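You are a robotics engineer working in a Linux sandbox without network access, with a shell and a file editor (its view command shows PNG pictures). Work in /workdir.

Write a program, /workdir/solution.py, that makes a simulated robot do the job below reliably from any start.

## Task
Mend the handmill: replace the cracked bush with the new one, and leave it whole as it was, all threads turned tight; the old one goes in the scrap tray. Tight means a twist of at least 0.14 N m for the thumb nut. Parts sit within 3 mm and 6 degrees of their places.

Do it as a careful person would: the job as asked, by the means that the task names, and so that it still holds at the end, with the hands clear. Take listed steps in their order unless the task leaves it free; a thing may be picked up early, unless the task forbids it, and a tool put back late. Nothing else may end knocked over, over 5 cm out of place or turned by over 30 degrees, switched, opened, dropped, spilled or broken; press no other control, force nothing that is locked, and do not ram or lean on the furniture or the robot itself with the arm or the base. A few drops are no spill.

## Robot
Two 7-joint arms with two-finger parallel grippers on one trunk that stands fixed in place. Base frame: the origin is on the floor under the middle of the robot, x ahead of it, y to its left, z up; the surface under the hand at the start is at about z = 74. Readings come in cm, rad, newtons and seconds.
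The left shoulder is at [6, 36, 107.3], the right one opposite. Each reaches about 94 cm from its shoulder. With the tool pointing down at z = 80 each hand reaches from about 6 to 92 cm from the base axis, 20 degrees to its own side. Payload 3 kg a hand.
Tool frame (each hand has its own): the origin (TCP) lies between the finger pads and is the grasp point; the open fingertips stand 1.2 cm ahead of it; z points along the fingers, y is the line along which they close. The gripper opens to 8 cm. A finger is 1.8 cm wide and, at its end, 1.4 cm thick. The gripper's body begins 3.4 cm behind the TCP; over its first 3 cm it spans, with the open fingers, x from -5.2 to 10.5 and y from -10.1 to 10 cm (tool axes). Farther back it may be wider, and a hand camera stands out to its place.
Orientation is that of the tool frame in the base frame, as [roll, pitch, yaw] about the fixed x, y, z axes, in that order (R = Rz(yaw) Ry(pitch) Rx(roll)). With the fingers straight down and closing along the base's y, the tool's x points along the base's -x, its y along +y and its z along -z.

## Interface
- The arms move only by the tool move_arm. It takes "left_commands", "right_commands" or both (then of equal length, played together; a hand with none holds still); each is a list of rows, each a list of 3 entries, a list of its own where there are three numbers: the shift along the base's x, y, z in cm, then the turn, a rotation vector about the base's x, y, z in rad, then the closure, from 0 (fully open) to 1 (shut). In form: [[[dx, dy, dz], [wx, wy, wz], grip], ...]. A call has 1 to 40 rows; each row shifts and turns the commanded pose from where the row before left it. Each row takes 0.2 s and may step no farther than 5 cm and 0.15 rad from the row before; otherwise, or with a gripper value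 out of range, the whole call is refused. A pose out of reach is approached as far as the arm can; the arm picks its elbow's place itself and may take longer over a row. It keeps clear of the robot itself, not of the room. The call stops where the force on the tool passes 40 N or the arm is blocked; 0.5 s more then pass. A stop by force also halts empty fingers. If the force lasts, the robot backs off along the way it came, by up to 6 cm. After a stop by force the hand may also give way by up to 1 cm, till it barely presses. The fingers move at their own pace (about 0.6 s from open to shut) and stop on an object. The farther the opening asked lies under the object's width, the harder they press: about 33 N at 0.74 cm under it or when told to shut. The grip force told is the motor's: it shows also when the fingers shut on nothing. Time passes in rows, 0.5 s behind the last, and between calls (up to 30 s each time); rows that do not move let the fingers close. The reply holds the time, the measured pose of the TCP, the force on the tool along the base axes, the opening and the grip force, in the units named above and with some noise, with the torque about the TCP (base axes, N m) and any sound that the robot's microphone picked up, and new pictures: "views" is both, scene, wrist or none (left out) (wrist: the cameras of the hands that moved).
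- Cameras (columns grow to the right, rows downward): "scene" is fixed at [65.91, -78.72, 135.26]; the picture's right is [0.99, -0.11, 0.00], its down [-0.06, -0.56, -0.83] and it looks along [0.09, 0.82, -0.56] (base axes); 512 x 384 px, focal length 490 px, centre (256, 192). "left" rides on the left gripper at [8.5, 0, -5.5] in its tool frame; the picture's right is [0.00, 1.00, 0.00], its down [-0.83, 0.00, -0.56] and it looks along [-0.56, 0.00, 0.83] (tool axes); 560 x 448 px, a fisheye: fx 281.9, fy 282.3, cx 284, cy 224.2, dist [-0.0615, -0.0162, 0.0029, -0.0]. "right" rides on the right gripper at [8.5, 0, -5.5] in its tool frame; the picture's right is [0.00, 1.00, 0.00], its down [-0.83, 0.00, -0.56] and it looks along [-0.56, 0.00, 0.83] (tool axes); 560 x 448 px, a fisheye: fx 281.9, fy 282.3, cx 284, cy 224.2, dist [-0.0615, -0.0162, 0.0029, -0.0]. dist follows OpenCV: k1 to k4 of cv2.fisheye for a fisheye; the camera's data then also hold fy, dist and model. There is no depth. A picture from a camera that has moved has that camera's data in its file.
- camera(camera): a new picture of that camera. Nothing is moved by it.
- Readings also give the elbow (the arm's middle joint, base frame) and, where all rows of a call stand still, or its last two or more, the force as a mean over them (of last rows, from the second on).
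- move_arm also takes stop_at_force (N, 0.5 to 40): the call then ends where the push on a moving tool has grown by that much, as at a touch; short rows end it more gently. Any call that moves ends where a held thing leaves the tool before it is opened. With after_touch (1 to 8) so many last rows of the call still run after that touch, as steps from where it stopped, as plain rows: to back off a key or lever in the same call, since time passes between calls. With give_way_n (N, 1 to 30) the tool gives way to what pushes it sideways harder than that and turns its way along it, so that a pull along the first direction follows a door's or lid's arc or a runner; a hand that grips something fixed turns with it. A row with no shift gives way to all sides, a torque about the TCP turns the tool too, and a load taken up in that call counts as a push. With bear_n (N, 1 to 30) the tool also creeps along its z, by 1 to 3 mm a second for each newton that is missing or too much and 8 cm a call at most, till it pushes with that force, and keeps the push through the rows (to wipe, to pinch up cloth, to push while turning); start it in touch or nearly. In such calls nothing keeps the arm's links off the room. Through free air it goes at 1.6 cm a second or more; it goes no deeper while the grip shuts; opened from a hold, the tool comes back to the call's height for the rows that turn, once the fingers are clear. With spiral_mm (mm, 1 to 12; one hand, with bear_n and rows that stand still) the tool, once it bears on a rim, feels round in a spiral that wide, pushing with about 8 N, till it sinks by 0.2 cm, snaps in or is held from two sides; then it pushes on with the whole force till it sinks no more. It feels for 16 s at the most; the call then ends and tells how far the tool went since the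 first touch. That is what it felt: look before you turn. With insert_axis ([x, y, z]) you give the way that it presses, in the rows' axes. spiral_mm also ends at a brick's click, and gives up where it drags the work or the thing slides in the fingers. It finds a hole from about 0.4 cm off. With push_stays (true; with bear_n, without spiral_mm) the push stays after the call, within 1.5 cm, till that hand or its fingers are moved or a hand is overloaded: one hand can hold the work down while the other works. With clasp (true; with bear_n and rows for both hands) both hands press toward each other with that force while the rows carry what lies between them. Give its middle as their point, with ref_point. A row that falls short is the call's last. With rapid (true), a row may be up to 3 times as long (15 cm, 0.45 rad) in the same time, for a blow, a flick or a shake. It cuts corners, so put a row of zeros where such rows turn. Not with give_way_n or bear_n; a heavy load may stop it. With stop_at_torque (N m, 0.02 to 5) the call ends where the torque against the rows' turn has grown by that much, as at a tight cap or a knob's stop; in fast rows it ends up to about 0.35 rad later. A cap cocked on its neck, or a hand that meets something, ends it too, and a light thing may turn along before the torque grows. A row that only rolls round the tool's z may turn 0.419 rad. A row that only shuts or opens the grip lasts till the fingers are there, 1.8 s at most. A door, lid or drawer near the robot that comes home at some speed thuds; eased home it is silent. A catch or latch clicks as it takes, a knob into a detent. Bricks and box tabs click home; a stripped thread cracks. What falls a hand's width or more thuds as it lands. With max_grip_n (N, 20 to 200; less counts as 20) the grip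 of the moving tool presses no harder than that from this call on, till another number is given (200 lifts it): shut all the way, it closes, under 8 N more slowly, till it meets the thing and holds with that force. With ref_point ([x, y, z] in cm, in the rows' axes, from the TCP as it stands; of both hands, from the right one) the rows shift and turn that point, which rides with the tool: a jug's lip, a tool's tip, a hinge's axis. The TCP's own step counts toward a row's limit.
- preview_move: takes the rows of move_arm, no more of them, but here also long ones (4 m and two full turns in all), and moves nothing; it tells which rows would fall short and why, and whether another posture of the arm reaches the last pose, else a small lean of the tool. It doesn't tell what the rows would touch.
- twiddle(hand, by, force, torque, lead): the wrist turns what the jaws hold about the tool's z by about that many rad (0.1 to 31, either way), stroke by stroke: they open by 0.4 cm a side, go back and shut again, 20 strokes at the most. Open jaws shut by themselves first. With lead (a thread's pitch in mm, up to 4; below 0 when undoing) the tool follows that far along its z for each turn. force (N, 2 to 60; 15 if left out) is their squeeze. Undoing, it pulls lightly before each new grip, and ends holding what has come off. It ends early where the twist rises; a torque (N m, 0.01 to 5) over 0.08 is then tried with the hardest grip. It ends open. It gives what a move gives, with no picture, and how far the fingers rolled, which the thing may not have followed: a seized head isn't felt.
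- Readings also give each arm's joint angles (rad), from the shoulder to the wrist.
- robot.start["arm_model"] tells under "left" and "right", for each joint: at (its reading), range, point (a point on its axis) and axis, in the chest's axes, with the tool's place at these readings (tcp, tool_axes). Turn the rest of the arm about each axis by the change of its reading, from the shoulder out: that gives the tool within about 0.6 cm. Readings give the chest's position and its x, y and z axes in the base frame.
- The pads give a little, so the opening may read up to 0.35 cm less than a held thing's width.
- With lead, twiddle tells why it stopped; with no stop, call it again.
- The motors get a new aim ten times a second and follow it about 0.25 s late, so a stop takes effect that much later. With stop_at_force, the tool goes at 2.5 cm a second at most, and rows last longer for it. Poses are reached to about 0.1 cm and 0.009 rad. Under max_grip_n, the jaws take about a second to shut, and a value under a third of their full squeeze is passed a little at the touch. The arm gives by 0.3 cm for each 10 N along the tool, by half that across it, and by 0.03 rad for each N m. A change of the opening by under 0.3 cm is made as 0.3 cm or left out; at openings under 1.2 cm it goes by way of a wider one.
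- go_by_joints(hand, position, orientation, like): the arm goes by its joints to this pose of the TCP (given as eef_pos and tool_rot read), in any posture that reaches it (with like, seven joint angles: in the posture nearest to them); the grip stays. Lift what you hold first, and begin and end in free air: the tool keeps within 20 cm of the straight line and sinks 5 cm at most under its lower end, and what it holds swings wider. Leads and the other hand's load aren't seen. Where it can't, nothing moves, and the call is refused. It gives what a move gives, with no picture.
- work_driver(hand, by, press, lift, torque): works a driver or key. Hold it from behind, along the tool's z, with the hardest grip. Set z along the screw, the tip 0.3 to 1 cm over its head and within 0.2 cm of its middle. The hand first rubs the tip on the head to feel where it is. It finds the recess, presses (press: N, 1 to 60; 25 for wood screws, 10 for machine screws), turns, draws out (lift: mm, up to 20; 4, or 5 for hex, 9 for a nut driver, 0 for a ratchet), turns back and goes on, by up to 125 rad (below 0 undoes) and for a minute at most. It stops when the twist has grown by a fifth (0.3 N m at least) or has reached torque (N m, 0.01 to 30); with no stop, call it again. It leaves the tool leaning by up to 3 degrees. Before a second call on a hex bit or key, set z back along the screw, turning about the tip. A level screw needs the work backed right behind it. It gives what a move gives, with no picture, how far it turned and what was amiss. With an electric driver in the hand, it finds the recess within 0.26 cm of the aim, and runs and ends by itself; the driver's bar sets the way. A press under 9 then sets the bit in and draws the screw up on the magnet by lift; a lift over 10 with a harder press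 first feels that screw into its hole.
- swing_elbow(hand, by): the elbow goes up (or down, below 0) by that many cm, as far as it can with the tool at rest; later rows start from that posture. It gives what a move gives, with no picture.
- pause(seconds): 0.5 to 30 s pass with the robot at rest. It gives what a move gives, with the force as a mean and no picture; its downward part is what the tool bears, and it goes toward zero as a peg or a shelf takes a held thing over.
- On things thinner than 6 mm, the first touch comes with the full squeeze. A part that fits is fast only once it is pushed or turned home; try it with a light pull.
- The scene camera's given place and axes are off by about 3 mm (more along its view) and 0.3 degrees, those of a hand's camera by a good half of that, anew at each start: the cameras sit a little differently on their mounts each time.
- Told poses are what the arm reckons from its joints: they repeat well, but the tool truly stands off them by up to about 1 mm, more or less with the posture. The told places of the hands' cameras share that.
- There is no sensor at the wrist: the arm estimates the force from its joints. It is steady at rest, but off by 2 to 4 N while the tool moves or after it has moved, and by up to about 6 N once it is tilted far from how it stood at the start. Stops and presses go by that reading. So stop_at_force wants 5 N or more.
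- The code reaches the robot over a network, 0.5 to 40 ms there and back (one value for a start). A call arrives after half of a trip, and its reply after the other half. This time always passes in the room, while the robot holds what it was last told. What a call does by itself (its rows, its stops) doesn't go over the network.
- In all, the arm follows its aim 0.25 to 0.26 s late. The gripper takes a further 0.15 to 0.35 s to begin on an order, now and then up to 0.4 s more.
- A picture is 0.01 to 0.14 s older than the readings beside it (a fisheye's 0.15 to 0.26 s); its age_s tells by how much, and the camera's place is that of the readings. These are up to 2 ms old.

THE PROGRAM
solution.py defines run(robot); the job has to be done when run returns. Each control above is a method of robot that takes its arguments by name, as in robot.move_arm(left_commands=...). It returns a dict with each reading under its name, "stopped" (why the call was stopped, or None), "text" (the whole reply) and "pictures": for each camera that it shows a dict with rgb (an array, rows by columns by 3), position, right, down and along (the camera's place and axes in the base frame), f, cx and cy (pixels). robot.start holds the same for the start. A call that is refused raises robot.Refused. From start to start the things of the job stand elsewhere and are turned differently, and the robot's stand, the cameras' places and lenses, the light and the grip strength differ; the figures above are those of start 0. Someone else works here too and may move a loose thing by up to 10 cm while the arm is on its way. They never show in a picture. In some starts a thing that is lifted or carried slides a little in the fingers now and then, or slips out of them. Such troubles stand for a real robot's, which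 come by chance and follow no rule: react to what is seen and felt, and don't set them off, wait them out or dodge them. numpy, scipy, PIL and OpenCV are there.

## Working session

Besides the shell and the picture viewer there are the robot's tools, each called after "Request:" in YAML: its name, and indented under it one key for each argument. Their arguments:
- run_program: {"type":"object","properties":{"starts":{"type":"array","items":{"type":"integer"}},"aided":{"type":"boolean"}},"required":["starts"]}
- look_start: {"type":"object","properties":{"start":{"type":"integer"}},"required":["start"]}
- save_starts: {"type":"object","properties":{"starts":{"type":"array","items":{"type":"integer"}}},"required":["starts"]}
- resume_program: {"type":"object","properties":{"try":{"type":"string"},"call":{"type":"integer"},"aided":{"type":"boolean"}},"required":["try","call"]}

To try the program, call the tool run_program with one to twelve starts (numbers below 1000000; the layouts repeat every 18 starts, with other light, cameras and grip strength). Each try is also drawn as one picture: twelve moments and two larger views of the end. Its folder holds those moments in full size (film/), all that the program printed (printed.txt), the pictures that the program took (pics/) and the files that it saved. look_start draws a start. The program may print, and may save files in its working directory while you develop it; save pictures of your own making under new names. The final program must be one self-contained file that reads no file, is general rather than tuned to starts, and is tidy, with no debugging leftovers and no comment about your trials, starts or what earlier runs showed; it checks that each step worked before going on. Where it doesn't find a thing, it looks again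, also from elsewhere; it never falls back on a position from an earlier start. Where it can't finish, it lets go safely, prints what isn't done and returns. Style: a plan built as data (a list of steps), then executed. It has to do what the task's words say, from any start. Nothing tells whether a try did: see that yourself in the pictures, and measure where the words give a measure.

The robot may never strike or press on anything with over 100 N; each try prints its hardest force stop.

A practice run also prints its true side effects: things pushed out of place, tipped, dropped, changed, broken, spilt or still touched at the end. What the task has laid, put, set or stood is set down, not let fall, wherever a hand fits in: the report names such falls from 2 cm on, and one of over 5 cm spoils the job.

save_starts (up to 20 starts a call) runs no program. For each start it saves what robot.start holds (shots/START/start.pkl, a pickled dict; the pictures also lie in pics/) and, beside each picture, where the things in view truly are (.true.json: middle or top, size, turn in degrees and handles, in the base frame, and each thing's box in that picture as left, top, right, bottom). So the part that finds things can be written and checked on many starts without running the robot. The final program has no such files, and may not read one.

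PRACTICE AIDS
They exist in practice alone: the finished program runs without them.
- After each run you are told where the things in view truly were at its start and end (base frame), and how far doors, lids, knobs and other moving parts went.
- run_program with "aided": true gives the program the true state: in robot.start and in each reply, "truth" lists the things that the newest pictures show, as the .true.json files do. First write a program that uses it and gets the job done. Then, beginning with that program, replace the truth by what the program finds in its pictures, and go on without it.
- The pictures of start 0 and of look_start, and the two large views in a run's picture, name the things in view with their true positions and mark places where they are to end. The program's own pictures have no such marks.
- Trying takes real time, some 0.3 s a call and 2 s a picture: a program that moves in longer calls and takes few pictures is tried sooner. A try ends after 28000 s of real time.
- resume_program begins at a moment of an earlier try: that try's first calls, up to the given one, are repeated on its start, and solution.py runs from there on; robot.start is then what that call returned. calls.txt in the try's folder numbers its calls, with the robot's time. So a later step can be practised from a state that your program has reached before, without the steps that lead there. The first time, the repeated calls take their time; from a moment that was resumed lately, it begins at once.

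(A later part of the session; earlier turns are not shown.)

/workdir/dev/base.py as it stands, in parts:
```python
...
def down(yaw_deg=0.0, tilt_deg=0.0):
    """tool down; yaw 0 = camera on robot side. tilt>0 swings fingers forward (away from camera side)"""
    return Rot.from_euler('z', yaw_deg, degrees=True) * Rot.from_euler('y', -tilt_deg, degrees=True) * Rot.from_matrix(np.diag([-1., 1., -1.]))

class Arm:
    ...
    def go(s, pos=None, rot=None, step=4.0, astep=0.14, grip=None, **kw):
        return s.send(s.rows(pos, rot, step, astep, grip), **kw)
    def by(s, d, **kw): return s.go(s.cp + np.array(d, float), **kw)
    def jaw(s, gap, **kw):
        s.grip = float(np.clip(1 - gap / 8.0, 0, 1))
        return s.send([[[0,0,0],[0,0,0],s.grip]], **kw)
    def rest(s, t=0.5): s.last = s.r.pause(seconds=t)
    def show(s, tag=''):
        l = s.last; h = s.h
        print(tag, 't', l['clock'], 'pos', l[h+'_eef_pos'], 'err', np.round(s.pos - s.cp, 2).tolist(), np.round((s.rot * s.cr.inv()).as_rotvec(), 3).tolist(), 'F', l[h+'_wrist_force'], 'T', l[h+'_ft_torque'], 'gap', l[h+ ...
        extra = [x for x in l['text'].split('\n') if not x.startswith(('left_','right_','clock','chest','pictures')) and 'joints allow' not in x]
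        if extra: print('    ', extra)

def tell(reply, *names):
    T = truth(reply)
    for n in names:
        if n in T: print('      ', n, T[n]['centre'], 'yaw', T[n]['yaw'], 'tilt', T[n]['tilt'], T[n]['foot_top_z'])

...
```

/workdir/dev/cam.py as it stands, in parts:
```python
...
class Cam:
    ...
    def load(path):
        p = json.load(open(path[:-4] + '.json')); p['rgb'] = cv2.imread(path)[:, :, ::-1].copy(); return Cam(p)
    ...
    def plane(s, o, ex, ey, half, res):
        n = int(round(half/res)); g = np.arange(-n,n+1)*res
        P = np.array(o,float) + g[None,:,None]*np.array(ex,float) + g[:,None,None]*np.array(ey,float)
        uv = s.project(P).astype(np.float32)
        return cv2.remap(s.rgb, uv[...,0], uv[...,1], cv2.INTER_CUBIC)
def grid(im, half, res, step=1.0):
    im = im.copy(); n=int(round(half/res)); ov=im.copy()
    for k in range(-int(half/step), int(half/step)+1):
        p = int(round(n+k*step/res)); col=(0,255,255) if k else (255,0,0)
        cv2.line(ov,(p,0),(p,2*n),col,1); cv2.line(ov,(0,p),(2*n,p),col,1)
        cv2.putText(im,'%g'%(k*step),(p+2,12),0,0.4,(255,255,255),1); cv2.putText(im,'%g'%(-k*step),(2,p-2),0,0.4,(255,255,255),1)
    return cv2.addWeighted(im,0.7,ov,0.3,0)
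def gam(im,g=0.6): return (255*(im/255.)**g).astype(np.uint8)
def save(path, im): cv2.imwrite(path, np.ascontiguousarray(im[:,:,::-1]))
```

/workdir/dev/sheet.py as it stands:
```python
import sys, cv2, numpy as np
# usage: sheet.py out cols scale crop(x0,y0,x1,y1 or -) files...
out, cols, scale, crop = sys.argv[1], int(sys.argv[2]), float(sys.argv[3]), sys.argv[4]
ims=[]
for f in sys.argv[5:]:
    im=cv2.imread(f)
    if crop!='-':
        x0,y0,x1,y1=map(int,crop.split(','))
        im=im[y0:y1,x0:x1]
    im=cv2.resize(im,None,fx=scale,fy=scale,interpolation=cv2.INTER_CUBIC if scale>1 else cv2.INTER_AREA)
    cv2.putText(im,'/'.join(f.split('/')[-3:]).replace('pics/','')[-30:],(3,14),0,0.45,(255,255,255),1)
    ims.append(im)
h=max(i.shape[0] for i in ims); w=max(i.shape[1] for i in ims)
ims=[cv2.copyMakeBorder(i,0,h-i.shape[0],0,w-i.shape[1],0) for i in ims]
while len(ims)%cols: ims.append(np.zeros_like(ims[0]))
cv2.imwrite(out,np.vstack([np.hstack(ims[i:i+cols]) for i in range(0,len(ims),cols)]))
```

```bash
cd /workdir; d=$(ls -d runs/* | tail -1); cat $d/printed.txt | cut -c1-190; ls $d/pics/*.png | tail -5
```

```text
above t 3.6 pos [66.96, -11.8, 94.04] err [-0.04, 0.0, 0.04] [0.002, 0.004, 0.002] F [1.4, 0.7, 1.9] T [0.09, 0.1, -0.01] gap 4.0 gf 0.0 
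step [0.05, 0, 0] t 4.4 pos [67.06, -11.87, 93.99] err [0.01, -0.07, -0.01] [0.002, 0.004, -0.002] F [1.2, 2.3, 1.1] T [-0.1, -0.01, 0.09] gap 4.0 gf 0.0 
step [0.05, 0, 0] t 5.1 pos [67.05, -11.87, 94.0] err [-0.05, -0.07, -0.0] [0.002, 0.004, -0.002] F [1.1, 2.3, 1.2] T [-0.09, -0.02, 0.1] gap 4.0 gf 0.1 
step [0.05, 0, 0] t 5.8 pos [67.15, -11.88, 93.99] err [0.0, -0.08, -0.01] [0.002, 0.004, -0.002] F [1.2, 2.1, 1.2] T [-0.14, 0.05, 0.11] gap 4.0 gf 0.0 
step [-0.15, 0, 0] t 6.5 pos [67.01, -11.87, 93.95] err [0.01, -0.07, -0.05] [0.002, 0.004, -0.002] F [0.5, 2.4, 0.7] T [-0.12, 0.05, 0.13] gap 4.0 gf 0.1 
step [0, 0.1, 0] t 7.2 pos [67.02, -11.75, 93.98] err [0.02, -0.05, -0.02] [0.002, 0.004, -0.002] F [0.3, 2.8, 0.4] T [-0.12, -0.02, 0.04] gap 4.0 gf 0.2 
step [0, -0.1, 0] t 7.9 pos [66.98, -11.85, 93.96] err [-0.02, -0.05, -0.04] [0.002, 0.004, -0.002] F [-0.3, 2.6, 0.5] T [-0.06, -0.08, 0.02] gap 4.0 gf 0.1 
step [0, 0, 0] t 8.6 pos [66.98, -11.84, 93.97] err [-0.02, -0.04, -0.03] [0.002, 0.004, -0.002] F [-0.3, 2.7, 0.4] T [-0.05, -0.07, 0.03] gap 4.0 gf 0.1 
at t 9.6 pos [67.0, -11.86, 86.1] err [0.0, -0.06, 0.0] [0.002, 0.004, -0.002] F [-0.4, 1.2, 0.8] T [0.06, -0.13, -0.07] gap 4.0 gf 0.1 
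pull 0 t 11.7 pos [67.05, -11.91, 86.15] err [0.05, -0.11, -0.15] [-0.003, -0.002, 0.004] F [5.8, -1.3, -3.9] T [0.24, 0.1, 0.09] gap 2.78 gf 20.4 
pull 1 t 15.7 pos [67.05, -11.95, 86.14] err [0.05, -0.15, -0.18] [-0.002, 0.002, 0.009] F [4.8, -2.7, -4.1] T [0.11, 0.04, 0.12] gap 2.78 gf 21.8 
pull 2 t 19.5 pos [67.05, -11.91, 86.16] err [0.05, -0.11, -0.18] [-0.004, 0.0, 0.004] F [7.6, 1.4, -2.5] T [0.03, 0.37, 0.03] gap 2.78 gf 21.1 
pull 3 t 23.5 pos [67.05, -11.89, 86.2] err [0.05, -0.09, -0.16] [-0.004, 0.004, 0.004] F [2.1, 2.2, -3.7] T [-0.09, -0.01, -0.09] gap 2.78 gf 21.5 
pull 4 t 27.4 pos [67.04, -11.89, 86.18] err [0.04, -0.09, -0.2] [0.0, -0.002, 0.004] F [5.3, 0.1, -4.6] T [0.09, 0.01, -0.04] gap 2.78 gf 21.9 
pull 5 t 31.3 pos [67.03, -11.88, 86.25] err [0.03, -0.08, -0.15] [-0.002, -0.0, 0.002] F [5.8, 0.9, -2.8] T [0.05, 0.19, -0.05] gap 2.78 gf 21.8 
       thumb nut [67.0, -11.8, 85.1] yaw -104.0 tilt 0 [84.0, 86.1]
pull 6 t 35.1 pos [67.03, -11.87, 86.29] err [0.03, -0.07, -0.14] [-0.002, 0.001, -0.002] F [2.3, 0.7, -1.3] T [0.06, 0.09, 0.0] gap 2.78 gf 21.4 
pull 7 t 38.9 pos [67.04, -11.94, 86.23] err [0.04, -0.14, -0.22] [0.002, 0.002, 0.003] F [5.6, -3.5, -2.6] T [0.22, 0.12, 0.08] gap 2.78 gf 21.7 
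pull 8 t 43.0 pos [67.03, -11.89, 86.28] err [0.03, -0.09, -0.19] [-0.002, 0.004, 0.002] F [2.8, 0.1, -5.4] T [0.15, 0.02, 0.05] gap 2.78 gf 21.1 
pull 9 t 47.0 pos [67.03, -11.87, 86.29] err [0.03, -0.07, -0.2] [-0.003, 0.0, -0.0] F [3.0, 0.5, -3.6] T [0.13, 0.01, 0.06] gap 2.78 gf 21.3 
pull 10 t 50.8 pos [67.05, -11.9, 86.35] err [0.05, -0.1, -0.16] [-0.0, 0.004, 0.003] F [3.2, -0.6, -1.0] T [0.18, 0.07, -0.02] gap 2.78 gf 21.7 
pull 11 t 54.6 pos [67.05, -11.91, 86.32] err [0.05, -0.11, -0.21] [0.001, 0.002, -0.0] F [2.6, -0.3, -4.2] T [0.22, 0.0, 0.02] gap 2.78 gf 21.3 
       thumb nut [67.0, -11.8, 85.2] yaw -105.0 tilt 0 [84.1, 86.2]
pull 12 t 58.5 pos [67.05, -11.85, 86.33] err [0.05, -0.05, -0.22] [-0.004, 0.004, -0.0] F [2.6, -0.7, -3.9] T [0.37, -0.05, -0.03] gap 2.78 gf 21.3 
pull 13 t 62.3 pos [67.05, -11.87, 86.37] err [0.05, -0.07, -0.2] [-0.002, 0.001, 0.005] F [3.5, 1.5, -4.1] T [0.02, 0.03, -0.04] gap 2.78 gf 21.4 
pull 14 t 66.3 pos [67.04, -11.88, 86.39] err [0.04, -0.08, -0.2] [-0.004, 0.002, -0.0] F [1.5, -0.1, -4.3] T [0.15, -0.17, 0.07] gap 2.78 gf 21.1 
pull 15 t 70.5 pos [67.03, -11.88, 86.46] err [0.03, -0.08, -0.15] [0.0, 0.0, -0.0] F [2.8, 1.6, -4.9] T [0.09, -0.03, 0.16] gap 2.78 gf 21.1 
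pull 16 t 74.5 pos [67.03, -11.89, 86.49] err [0.03, -0.09, -0.14] [-0.002, 0.002, -0.0] F [0.8, 0.7, -1.6] T [0.06, -0.03, -0.05] gap 2.78 gf 21.7 
pull 17 t 78.5 pos [67.03, -11.88, 86.48] err [0.03, -0.08, -0.17] [-0.004, 0.002, -0.002] F [3.9, 1.4, -3.9] T [0.02, 0.2, 0.08] gap 2.78 gf 21.3 
       thumb nut [67.0, -11.8, 85.3] yaw -105.0 tilt 0 [84.3, 86.4]
pull 18 t 82.2 pos [67.03, -11.88, 86.51] err [0.03, -0.08, -0.17] [-0.002, 0.004, -0.0] F [2.5, -0.5, -0.5] T [0.22, 0.05, 0.11] gap 2.78 gf 21.4 
pull 19 t 86.2 pos [67.02, -11.88, 86.49] err [0.02, -0.08, -0.21] [-0.0, 0.002, 0.004] F [4.0, 1.1, -5.7] T [0.07, 0.16, 0.04] gap 2.78 gf 21.1 
pull 20 t 90.2 pos [67.03, -11.84, 86.57] err [0.03, -0.04, -0.15] [-0.004, -0.001, 0.002] F [1.8, -1.1, -2.3] T [0.35, 0.09, 0.14] gap 2.78 gf 21.5 
pull 21 t 94.0 pos [67.03, -11.86, 86.54] err [0.03, -0.06, -0.2] [-0.002, 0.002, 0.002] F [1.9, -0.4, -4.6] T [0.23, 0.0, 0.11] gap 2.78 gf 21.3 
pull 22 t 97.9 pos [67.03, -11.81, 86.6] err [0.03, -0.01, -0.16] [-0.004, 0.002, -0.0] F [2.6, -0.3, -1.8] T [0.23, 0.11, 0.09] gap 2.78 gf 21.7 
pull 23 t 101.7 pos [67.03, -11.83, 86.63] err [0.03, -0.03, -0.15] [-0.003, -0.0, 0.005] F [0.4, 0.4, -0.7] T [0.12, -0.21, -0.08] gap 2.78 gf 21.3 
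       thumb nut [67.0, -11.8, 85.4] yaw -104.0 tilt 0 [84.4, 86.5]
pull 24 t 105.5 pos [67.03, -11.85, 86.61] err [0.03, -0.05, -0.19] [0.0, 0.002, -0.0] F [1.7, 0.1, -4.3] T [0.09, 0.05, 0.03] gap 2.78 gf 21.9 
pull 25 t 109.5 pos [67.02, -11.86, 86.67] err [0.02, -0.06, -0.15] [-0.003, -0.001, -0.001] F [2.5, 0.9, -1.3] T [-0.03, 0.12, 0.08] gap 2.78 gf 21.3 
pull 26 t 113.4 pos [67.02, -11.86, 86.68] err [0.02, -0.06, -0.16] [-0.003, 0.002, 0.002] F [3.0, 1.0, 0.1] T [0.04, 0.08, 0.03] gap 2.78 gf 21.2 
pull 27 t 117.2 pos [67.04, -11.88, 86.73] err [0.04, -0.08, -0.13] [-0.0, 0.001, 0.002] F [0.9, 0.0, -1.2] T [0.11, -0.09, -0.02] gap 2.78 gf 21.4 
pull 28 t 120.8 pos [67.03, -11.88, 86.65] err [0.03, -0.08, -0.23] [-0.002, 0.001, -0.002] F [3.0, -0.2, -3.8] T [0.28, 0.16, 0.07] gap 2.78 gf 21.4 
pull 29 t 124.8 pos [67.03, -11.85, 86.72] err [0.03, -0.05, -0.18] [-0.002, 0.0, -0.0] F [1.7, 0.3, -1.8] T [0.1, -0.1, 0.05] gap 2.78 gf 21.6 
       thumb nut [67.0, -11.8, 85.6] yaw -105.0 tilt 0 [84.5, 86.6]
pull 30 t 129.0 pos [67.04, -11.81, 86.67] err [0.04, -0.01, -0.26] [-0.004, -0.001, -0.0] F [1.6, 1.3, -4.8] T [-0.03, -0.18, 0.19] gap 2.78 gf 21.6 
pull 31 t 133.0 pos [67.04, -11.86, 86.69] err [0.04, -0.06, -0.26] [-0.003, 0.001, -0.0] F [1.5, -0.9, -4.2] T [0.28, -0.07, 0.11] gap 2.78 gf 21.1 
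pull 32 t 137.0 pos [67.03, -11.87, 86.79] err [0.03, -0.07, -0.18] [0.002, 0.004, 0.004] F [2.0, -0.1, -1.2] T [0.05, -0.1, 0.06] gap 2.78 gf 21.0 
pull 33 t 140.8 pos [67.03, -11.87, 86.77] err [0.03, -0.07, -0.22] [-0.002, 0.002, 0.003] F [2.6, -1.0, -2.4] T [0.22, 0.06, 0.05] gap 2.78 gf 21.2 
pull 34 t 144.5 pos [67.03, -11.85, 86.78] err [0.03, -0.05, -0.23] [-0.004, 0.002, 0.002] F [3.6, 1.2, -3.6] T [0.04, 0.12, 0.04] gap 2.78 gf 22.1 
pull 35 t 148.7 pos [67.02, -11.9, 86.84] err [0.02, -0.1, -0.19] [-0.002, -0.0, 0.004] F [2.2, -0.8, -1.4] T [0.2, 0.08, -0.02] gap 2.78 gf 20.9 
       thumb nut [67.0, -11.8, 85.7] yaw -104.0 tilt 0 [84.6, 86.7]
pull 36 t 152.7 pos [66.98, -11.9, 86.98] err [-0.02, -0.1, -0.07] [-0.002, -0.004, -0.002] F [2.2, 0.2, -0.7] T [0.07, 0.17, 0.04] gap 2.78 gf 21.0 
pull 37 t 156.5 pos [67.0, -11.82, 87.0] err [0.0, -0.02, -0.07] [0.002, -0.001, -0.0] F [0.4, -0.5, -1.6] T [0.13, -0.1, -0.08] gap 2.78 gf 21.0 
pull 38 t 160.5 pos [67.0, -11.82, 87.06] err [0.0, -0.02, -0.03] [-0.002, 0.002, -0.0] F [1.0, 0.2, 0.0] T [0.03, -0.03, 0.0] gap 2.78 gf 22.0 
lift t 161.2 pos [67.01, -11.83, 87.45] err [0.01, -0.03, -0.04] [-0.002, 0.002, -0.001] F [1.5, 1.3, 0.0] T [-0.07, 0.12, 0.02] gap 2.78 gf 21.4 
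       thumb nut [67.0, -11.8, 86.3] yaw 76.0 tilt 0 [85.2, 87.3]
off t 162.6 pos [67.0, -11.82, 89.45] err [0.0, -0.02, -0.04] [-0.002, 0.002, -0.001] F [1.9, -1.0, -0.4] T [0.16, 0.19, 0.03] gap 2.78 gf 21.5 
       thumb nut [67.0, -11.8, 88.3] yaw 76.0 tilt 0 [87.2, 89.3]
       runner stone [67.0, -11.8, 84.5] yaw 60.0 tilt 0 [79.0, 89.9]
up t 163.5 pos [66.97, -11.89, 95.41] err [-0.03, -0.09, -0.08] [-0.002, 0.004, -0.001] F [0.1, -0.7, -1.5] T [0.06, -0.04, -0.01] gap 2.78 gf 21.2 
runs/005_start8/pics/089_right.png
runs/005_start8/pics/104_right.png
runs/005_start8/pics/113_right.png
runs/005_start8/pics/114_right.png
runs/005_start8/pics/115_right.png
```

```bash
cd /workdir && cat > dev/e4.py <<'EOF'
def run(robot):
    c = np.array([67.0, -11.8, 0]); ha = 60.0
    H = c + 4.2 * np.array([math.cos(math.radians(ha)), math.sin(math.radians(ha)), 0])
    a = Arm(robot, 'right')
    a.show('start')
    a.go([c[0], c[1], 95], down(ha), views='wrist')
    a.go([58, -30, 92], down(0))
    a.go([58, -30, 77.5], views='wrist'); a.show()
    a.go([58, -30, 76.0], step=0.3, stop_at_force=6); a.show('touch')
    a.jaw(4.0, views='wrist'); a.show(); tell(a.last, 'thumb nut')
    a.by([0, 0, 5], views='wrist')
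    a.by([0, 0, 13], views='wrist')
    a.go([c[0] + 3, c[1], 94], down(0), views='wrist')
    # radial grip
    a.go([H[0], H[1], 94], down(ha - 90), grip=1 - 3.6 / 8, views='wrist')
    a.go([H[0], H[1], 87.2], views='wrist'); a.show('at handle')
    a.jaw(0, max_grip_n=200); a.show('shut')
    a.rest(); a.show('rest')
    for dz in [0.5, 0.5, 1, 1]:
        a.by([0, 0, dz], step=0.3, views='wrist'); a.show('lift'); tell(a.last, 'runner stone')
    a.by([0, 0, 5], step=1, views='both'); a.show('lift'); tell(a.last, 'runner stone')
    a.rest(2); a.show('rest')
    a.go([70, -36, a.cp[2]], step=3, views='wrist'); a.show('moved'); tell(a.last, 'runner stone')
    a.go([70, -36, 83.5], step=2, views='wrist'); a.show('low'); tell(a.last, 'runner stone')
    a.go([70, -36, 82.1], step=0.3, views='wrist'); a.show('down'); tell(a.last, 'runner stone')
    a.jaw(3.6, views='wrist'); a.show(); tell(a.last, 'runner stone')
    a.by([0, 0, 10], views='wrist')
    a.go([c[0], c[1], 92], down(0), views='wrist'); tell(a.last, 'cracked bush')
    a.go([c[0] + 5, c[1], 88], down(0), views='wrist')
    a.go([c[0], c[1], 87], down(0), views='wrist')
    a.go([c[0] - 6, c[1], 87], down(0, 40), views='wrist')
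    a.go([c[0], c[1], 88], down(0), views='wrist')
EOF
cat dev/base.py dev/e4.py > solution.py
```

```text
(no output)
```

Request:
resume_program:
  try: "005_start8"
  call: 90
  aided: true

```text
start 8: the program ran to its end; ended at 207 s after 28 calls; force stops 0; side effects: none; picture: runs/006_start8/film.png
truly, at the start (base frame, cm): bed stone middle [67.0, -11.8, 79.6], turned -90.0 degrees; new bush middle [80.4, -18.6, 75.8], turned -111.0 degrees; runner stone middle [67.0, -11.8, 84.5], turned 60.0 degrees; thumb nut middle [67.0, -11.8, 84.9], turned -90.0 degrees; cracked bush middle [67.0, -11.8, 80.8], turned -90.0 degrees; scrap tray top [72.2, 6.5, 74.4], turned -114.0 degrees; scrap tray middle [72.2, 6.5, 75.1], turned -114.0 degrees
truly, at the end (base frame, cm): bed stone middle [67.0, -11.8, 79.6], turned -90.0 degrees; new bush middle [80.4, -18.6, 75.8], turned -111.0 degrees; runner stone middle [68.1, -39.5, 79.4], turned 60.0 degrees; thumb nut middle [58.1, -29.9, 75.0], turned -14.0 degrees; cracked bush middle [67.0, -11.8, 80.8], turned -90.0 degrees; scrap tray top [72.2, 6.5, 74.4], turned -114.0 degrees; scrap tray middle [72.2, 6.5, 75.1], turned -114.0 degrees
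[-0.005, 0.001, 0.002] F [2.4, 0.3, 1.0] T [0.08, 0.17, 0.01] gap 3.58 gf 0.0 
shut t 180.6 pos [69.16, -8.09, 87.18] err [0.06, 0.07, -0.02] [-0.003, 0.002, 0.002] F [1.3, -1.0, 0.5] T [0.25, 0.11, 0.0] gap 2.06 gf 36.0 
rest t 181.6 pos [69.16, -8.09, 87.18] err [0.06, 0.07, -0.02] [-0.003, 0.002, 0.002] F [1.4, -1.2, 0.5] T [0.24, 0.11, 0.0] gap 2.06 gf 36.1 
lift t 182.5 pos [69.12, -8.1, 87.42] err [0.02, 0.06, -0.28] [0.003, -0.002, 0.002] F [1.4, -0.1, -7.5] T [0.41, -0.09, -0.08] gap 2.06 gf 35.4 
       runner stone [67.0, -11.8, 84.7] yaw 60.0 tilt 0 [79.2, 90.1]
lift t 183.5 pos [69.15, -8.1, 88.28] err [0.05, 0.06, 0.08] [0.003, -0.002, 0.002] F [0.2, -1.6, -5.9] T [0.33, -0.05, -0.01] gap 2.06 gf 35.9 
       runner stone [67.1, -11.8, 85.5] yaw 60.0 tilt 0 [80.1, 90.9]
lift t 184.8 pos [69.21, -8.1, 89.15] err [0.11, 0.06, -0.05] [-0.007, -0.001, 0.002] F [0.5, -0.7, -6.0] T [0.47, -0.05, -0.04] gap 2.06 gf 36.3 
       runner stone [67.1, -11.8, 86.4] yaw 60.0 tilt 1 [80.9, 91.9]
lift t 186.1 pos [69.17, -8.16, 90.22] err [0.07, 0.0, 0.02] [-0.007, -0.002, 0.002] F [1.2, -0.2, -5.9] T [0.37, -0.1, -0.02] gap 2.06 gf 36.1 
       runner stone [67.1, -11.8, 87.5] yaw 60.0 tilt 1 [82.0, 92.9]
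lift t 187.6 pos [69.19, -8.11, 95.19] err [0.09, 0.05, -0.01] [-0.007, -0.002, 0.002] F [1.9, 1.0, -8.4] T [0.36, 0.07, 0.06] gap 2.06 gf 36.0 
       runner stone [67.1, -11.8, 92.4] yaw 60.0 tilt 1 [87.0, 97.9]
rest t 190.2 pos [69.19, -8.11, 95.17] err [0.09, 0.05, -0.03] [-0.007, -0.002, 0.002] F [2.0, 1.1, -7.8] T [0.34, 0.08, 0.06] gap 2.06 gf 36.1 
moved t 192.7 pos [70.05, -35.92, 95.16] err [0.05, 0.08, -0.04] [-0.007, -0.001, 0.002] F [-0.1, 1.6, -7.0] T [0.42, -0.21, -0.02] gap 2.06 gf 35.7 
       runner stone [68.0, -39.6, 92.4] yaw 60.0 tilt 0 [87.0, 97.8]
low t 194.4 pos [70.14, -35.89, 83.53] err [0.14, 0.11, 0.03] [-0.006, -0.003, 0.002] F [-0.4, 1.9, -6.4] T [0.2, -0.26, 0.04] gap 2.06 gf 36.6 
       runner stone [68.1, -39.5, 80.8] yaw 60.0 tilt 0 [75.3, 86.2]
down t 195.9 pos [70.1, -35.89, 82.17] err [0.1, 0.11, 0.07] [-0.009, 0.0, 0.002] F [2.0, -0.6, -3.2] T [0.37, 0.04, 0.04] gap 2.06 gf 35.8 
       runner stone [68.0, -39.5, 79.4] yaw 60.0 tilt 0 [74.0, 84.8]
 t 197.0 pos [70.11, -35.9, 82.1] err [0.11, 0.1, 0.0] [-0.009, -0.001, 0.002] F [2.4, 0.2, 1.2] T [0.15, 0.14, 0.05] gap 3.57 gf 0.0 
       runner stone [68.1, -39.5, 79.4] yaw 60.0 tilt 0 [74.0, 84.8]
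       cracked bush [67.0, -11.8, 80.8] yaw -90.0 tilt 0 [79.0, 82.6]
```

```bash
cd /workdir; d=$(ls -d runs/* | tail -1); cat $d/printed.txt | cut -c1-190; ls $d/pics/*.png
```

```text
start t 163.5 pos [66.98, -11.88, 95.43] err [0.0, 0.0, 0.0] [0.0, 0.0, 0.0] F [0.1, -0.7, -1.5] T [0.06, -0.04, -0.01] gap 2.78 gf 21.8 
 t 168.3 pos [58.03, -29.97, 77.51] err [0.03, 0.03, 0.01] [-0.006, -0.002, 0.006] F [0.5, 0.9, 1.8] T [0.05, -0.05, 0.02] gap 2.78 gf 21.4 
touch t 169.8 pos [58.1, -29.92, 76.21] err [0.1, 0.08, 0.21] [-0.004, -0.002, 0.007] F [0.3, 1.3, 5.9] T [-0.13, 0.23, 0.08] gap 2.78 gf 21.7 
 t 171.3 pos [58.11, -29.93, 76.21] err [0.11, 0.07, 0.21] [-0.006, -0.002, 0.006] F [2.4, 1.8, 1.2] T [-0.16, 0.16, 0.07] gap 3.98 gf 0.1 
       thumb nut [58.1, -29.9, 75.0] yaw -14.0 tilt 0 [74.0, 76.1]
at handle t 179.5 pos [69.17, -8.08, 87.21] err [0.07, 0.08, 0.01] [-0.005, 0.001, 0.002] F [2.4, 0.3, 1.0] T [0.08, 0.17, 0.01] gap 3.58 gf 0.0 
shut t 180.6 pos [69.16, -8.09, 87.18] err [0.06, 0.07, -0.02] [-0.003, 0.002, 0.002] F [1.3, -1.0, 0.5] T [0.25, 0.11, 0.0] gap 2.06 gf 36.0 
rest t 181.6 pos [69.16, -8.09, 87.18] err [0.06, 0.07, -0.02] [-0.003, 0.002, 0.002] F [1.4, -1.2, 0.5] T [0.24, 0.11, 0.0] gap 2.06 gf 36.1 
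lift t 182.5 pos [69.12, -8.1, 87.42] err [0.02, 0.06, -0.28] [0.003, -0.002, 0.002] F [1.4, -0.1, -7.5] T [0.41, -0.09, -0.08] gap 2.06 gf 35.4 
       runner stone [67.0, -11.8, 84.7] yaw 60.0 tilt 0 [79.2, 90.1]
lift t 183.5 pos [69.15, -8.1, 88.28] err [0.05, 0.06, 0.08] [0.003, -0.002, 0.002] F [0.2, -1.6, -5.9] T [0.33, -0.05, -0.01] gap 2.06 gf 35.9 
       runner stone [67.1, -11.8, 85.5] yaw 60.0 tilt 0 [80.1, 90.9]
lift t 184.8 pos [69.21, -8.1, 89.15] err [0.11, 0.06, -0.05] [-0.007, -0.001, 0.002] F [0.5, -0.7, -6.0] T [0.47, -0.05, -0.04] gap 2.06 gf 36.3 
       runner stone [67.1, -11.8, 86.4] yaw 60.0 tilt 1 [80.9, 91.9]
lift t 186.1 pos [69.17, -8.16, 90.22] err [0.07, 0.0, 0.02] [-0.007, -0.002, 0.002] F [1.2, -0.2, -5.9] T [0.37, -0.1, -0.02] gap 2.06 gf 36.1 
       runner stone [67.1, -11.8, 87.5] yaw 60.0 tilt 1 [82.0, 92.9]
lift t 187.6 pos [69.19, -8.11, 95.19] err [0.09, 0.05, -0.01] [-0.007, -0.002, 0.002] F [1.9, 1.0, -8.4] T [0.36, 0.07, 0.06] gap 2.06 gf 36.0 
       runner stone [67.1, -11.8, 92.4] yaw 60.0 tilt 1 [87.0, 97.9]
rest t 190.2 pos [69.19, -8.11, 95.17] err [0.09, 0.05, -0.03] [-0.007, -0.002, 0.002] F [2.0, 1.1, -7.8] T [0.34, 0.08, 0.06] gap 2.06 gf 36.1 
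moved t 192.7 pos [70.05, -35.92, 95.16] err [0.05, 0.08, -0.04] [-0.007, -0.001, 0.002] F [-0.1, 1.6, -7.0] T [0.42, -0.21, -0.02] gap 2.06 gf 35.7 
       runner stone [68.0, -39.6, 92.4] yaw 60.0 tilt 0 [87.0, 97.8]
low t 194.4 pos [70.14, -35.89, 83.53] err [0.14, 0.11, 0.03] [-0.006, -0.003, 0.002] F [-0.4, 1.9, -6.4] T [0.2, -0.26, 0.04] gap 2.06 gf 36.6 
       runner stone [68.1, -39.5, 80.8] yaw 60.0 tilt 0 [75.3, 86.2]
down t 195.9 pos [70.1, -35.89, 82.17] err [0.1, 0.11, 0.07] [-0.009, 0.0, 0.002] F [2.0, -0.6, -3.2] T [0.37, 0.04, 0.04] gap 2.06 gf 35.8 
       runner stone [68.0, -39.5, 79.4] yaw 60.0 tilt 0 [74.0, 84.8]
 t 197.0 pos [70.11, -35.9, 82.1] err [0.11, 0.1, 0.0] [-0.009, -0.001, 0.002] F [2.4, 0.2, 1.2] T [0.15, 0.14, 0.05] gap 3.57 gf 0.0 
       runner stone [68.1, -39.5, 79.4] yaw 60.0 tilt 0 [74.0, 84.8]
       cracked bush [67.0, -11.8, 80.8] yaw -90.0 tilt 0 [79.0, 82.6]
runs/006_start8/pics/116_right.png
runs/006_start8/pics/117_right.png
runs/006_start8/pics/120_right.png
runs/006_start8/pics/122_right.png
runs/006_start8/pics/123_right.png
runs/006_start8/pics/124_right.png
runs/006_start8/pics/125_right.png
runs/006_start8/pics/127_right.png
runs/006_start8/pics/128_right.png
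runs/006_start8/pics/131_right.png
runs/006_start8/pics/132_right.png
runs/006_start8/pics/133_right.png
runs/006_start8/pics/134_right.png
runs/006_start8/pics/136_right.png
runs/006_start8/pics/136_scene.png
runs/006_start8/pics/138_right.png
runs/006_start8/pics/139_right.png
runs/006_start8/pics/140_right.png
runs/006_start8/pics/141_right.png
runs/006_start8/pics/142_right.png
runs/006_start8/pics/144_right.png
runs/006_start8/pics/145_right.png
runs/006_start8/pics/146_right.png
runs/006_start8/pics/147_right.png
runs/006_start8/pics/148_right.png
```

```bash
cd /workdir && P=runs/006_start8/pics;  python3 dev/sheet.py tmp/a.png 3 1 - $P/{116,117,122,123,124,125,127,128,136}_right.png; python3 dev/sheet.py tmp/b.png 3 1 - $P/{138,140,142,144,145,146,147,148}_right.png $P/136_scene.png
```

```text
(no output)
```

View /workdir/tmp/a.png

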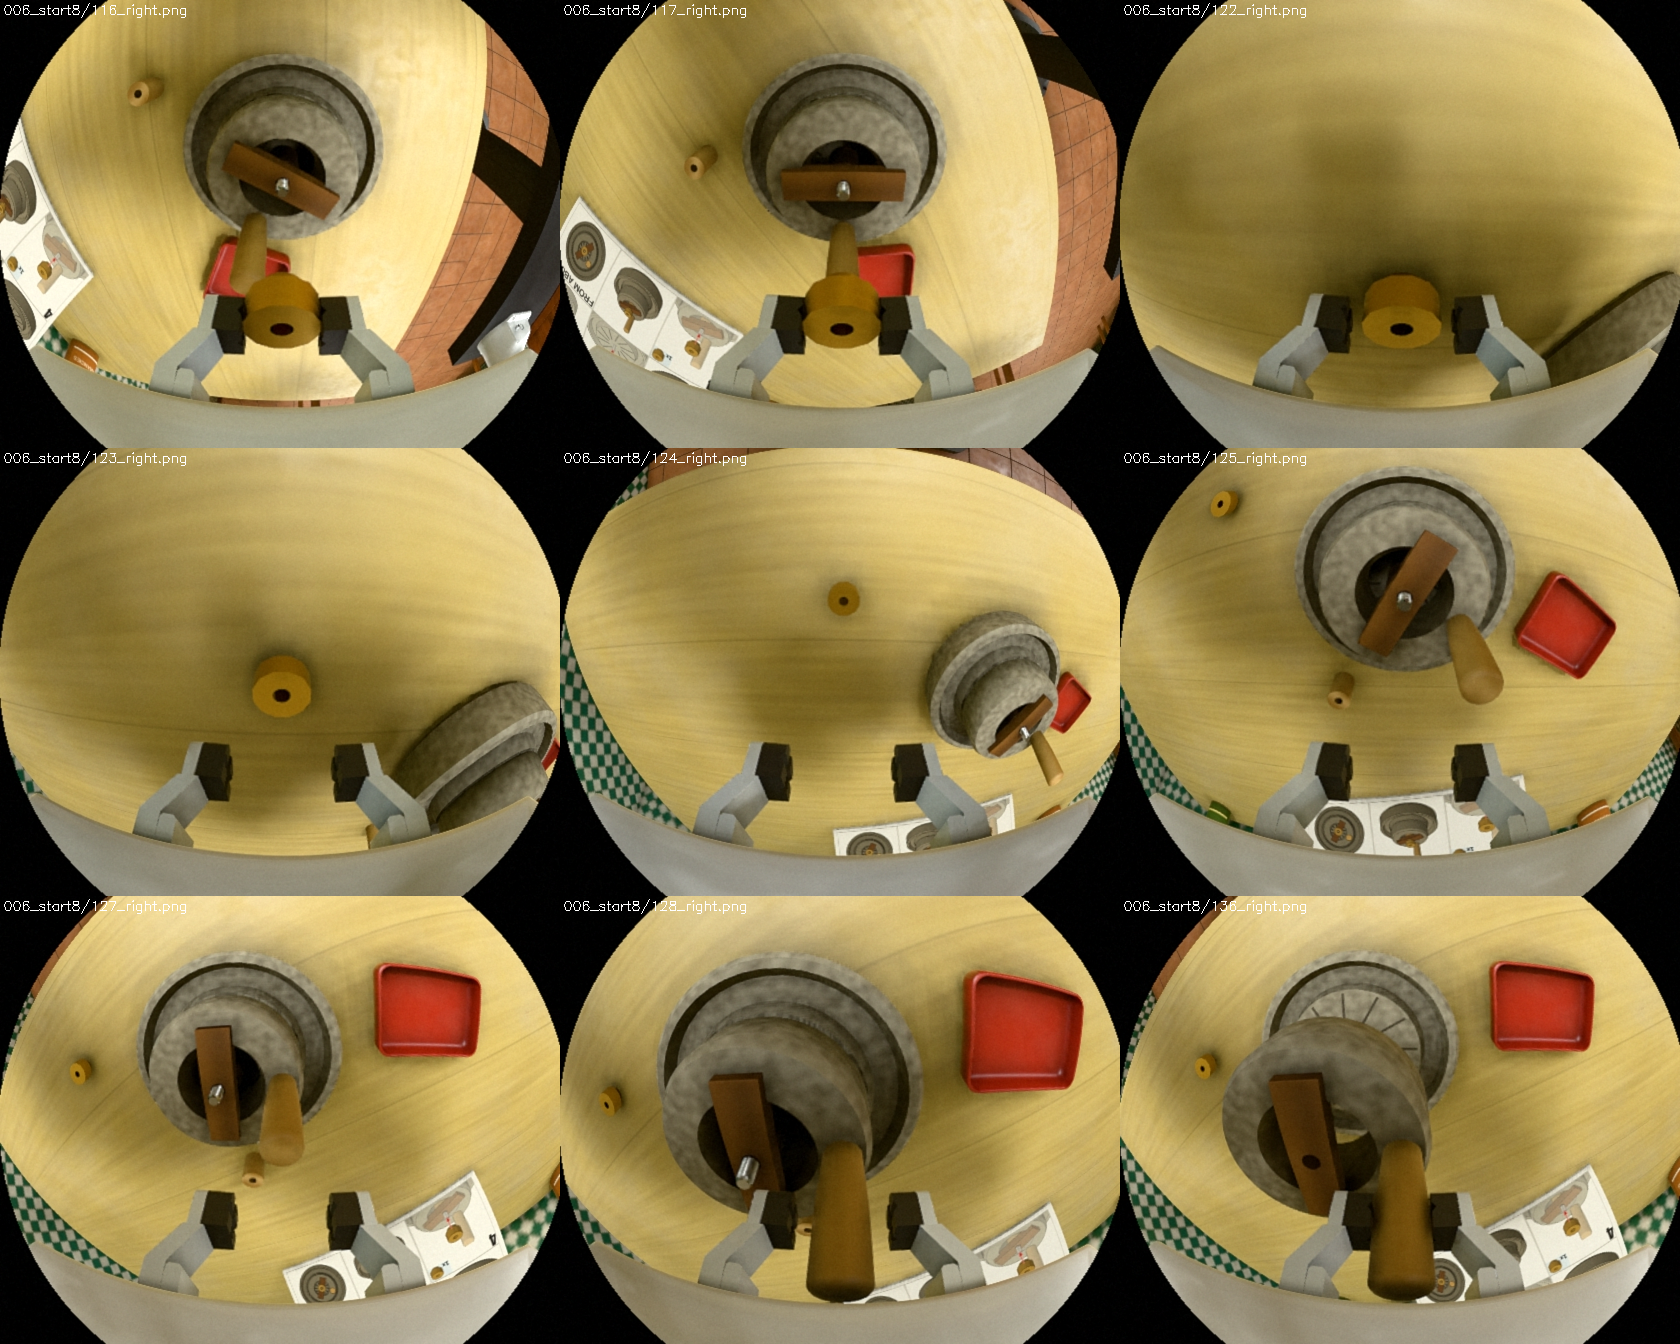

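View /workdir/tmp/b.png

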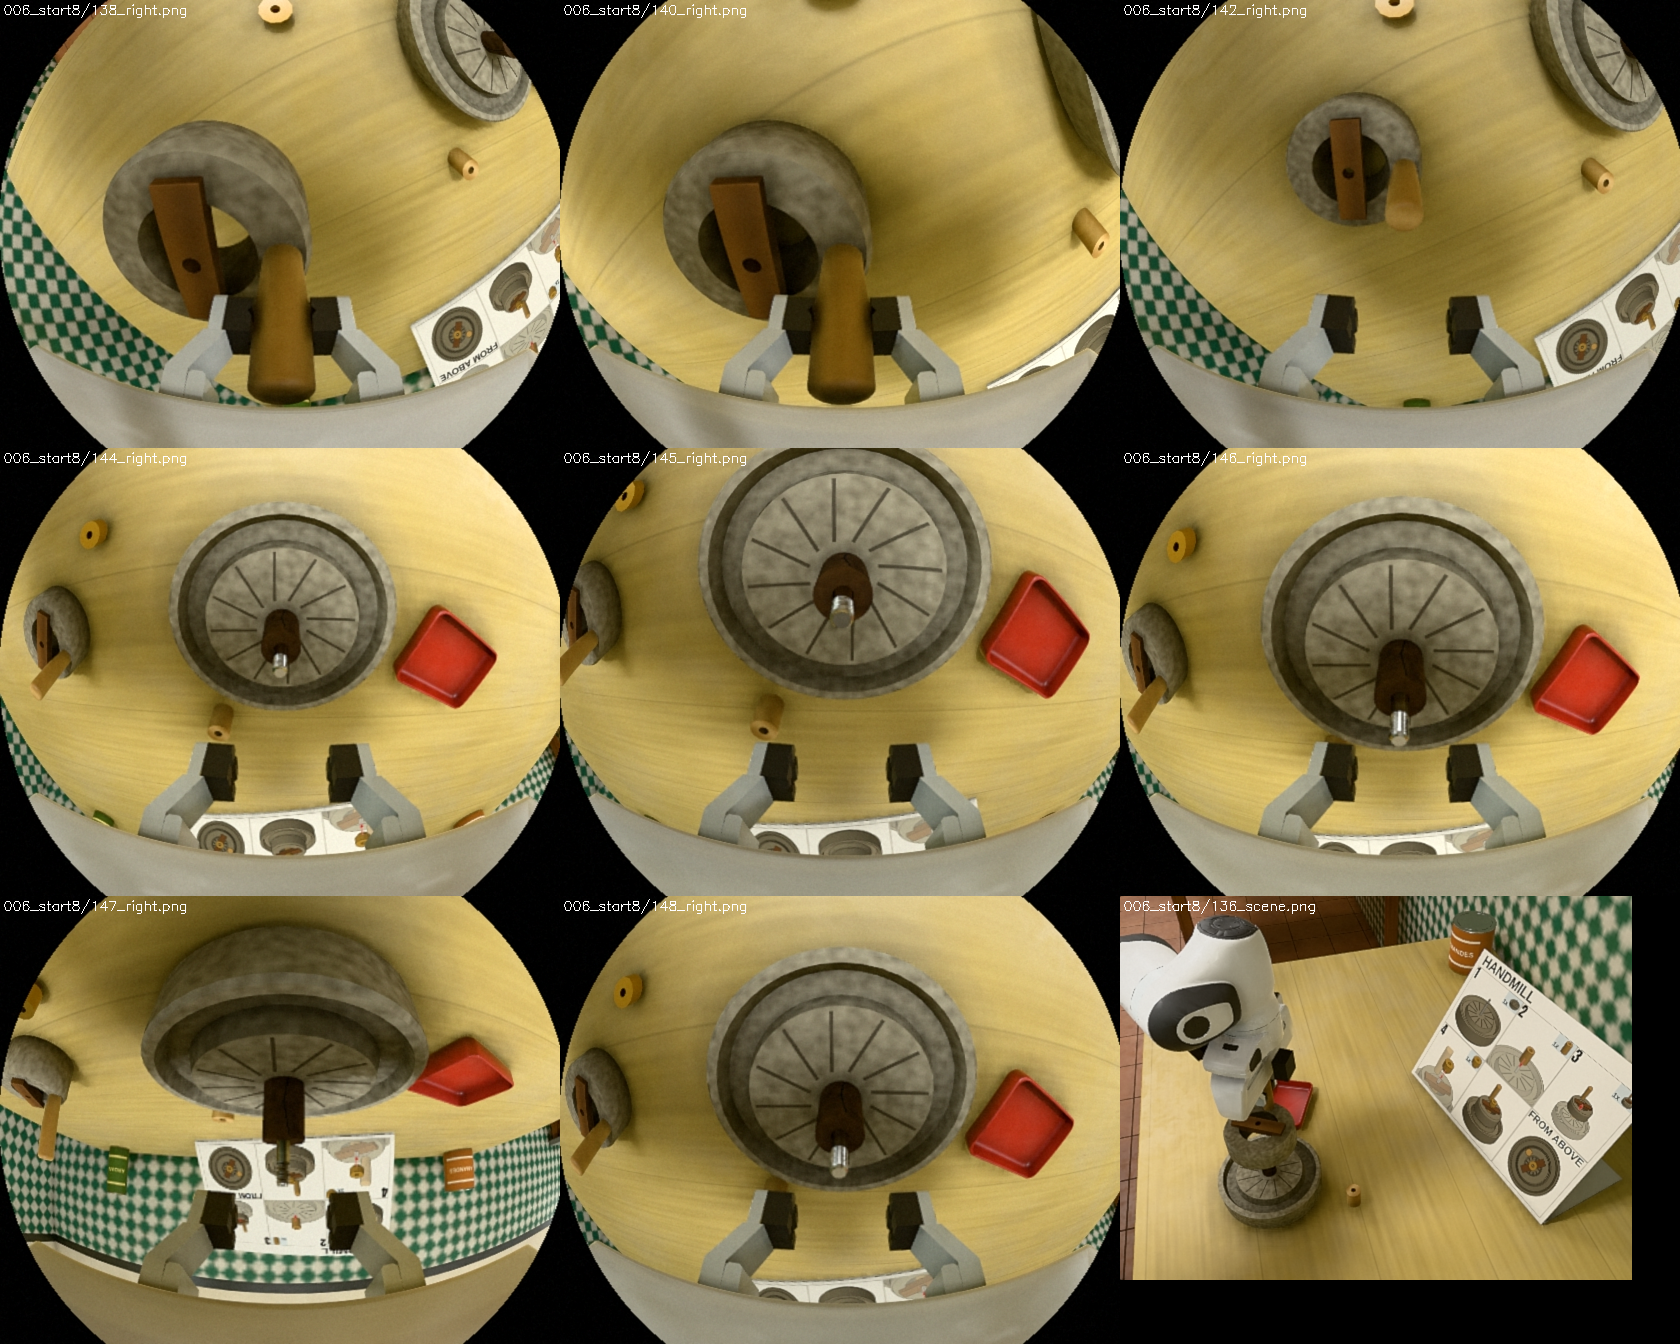

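```bash
cd /workdir && cat > tmp/m3.py <<'EOF'
import sys; sys.path.insert(0,'dev')
from cam import *
P='runs/006_start8/pics/'
r=0.01;h=3
def t(f,o,ex=[1,0,0],ey=[0,-1,0]): return grid(gam(Cam.load(P+f+'_right.png').plane(o,ex,ey,h,r),0.6),h,r,0.5)
a=[t('147',[67,-11.8,83],[0,1,0],[0,0,-1]), t('145',[67,-11.8,85.2]), t('128',[67,-11.8,83.9])]
b=[t('140',[68,-39.5,78.9]), t('122',[58.1,-29.9,76.1]), t('146',[67,-11.8,83],[0,1,0],[0,0,-1])]
save('tmp/a.png',np.vstack([np.hstack(a),np.hstack(b)]))
EOF
python3 tmp/m3.py; tail -3 runs/006_start8/calls.txt
```

```text
116 201.9 s move_arm
117 204.3 s move_arm
118 206.8 s move_arm
```

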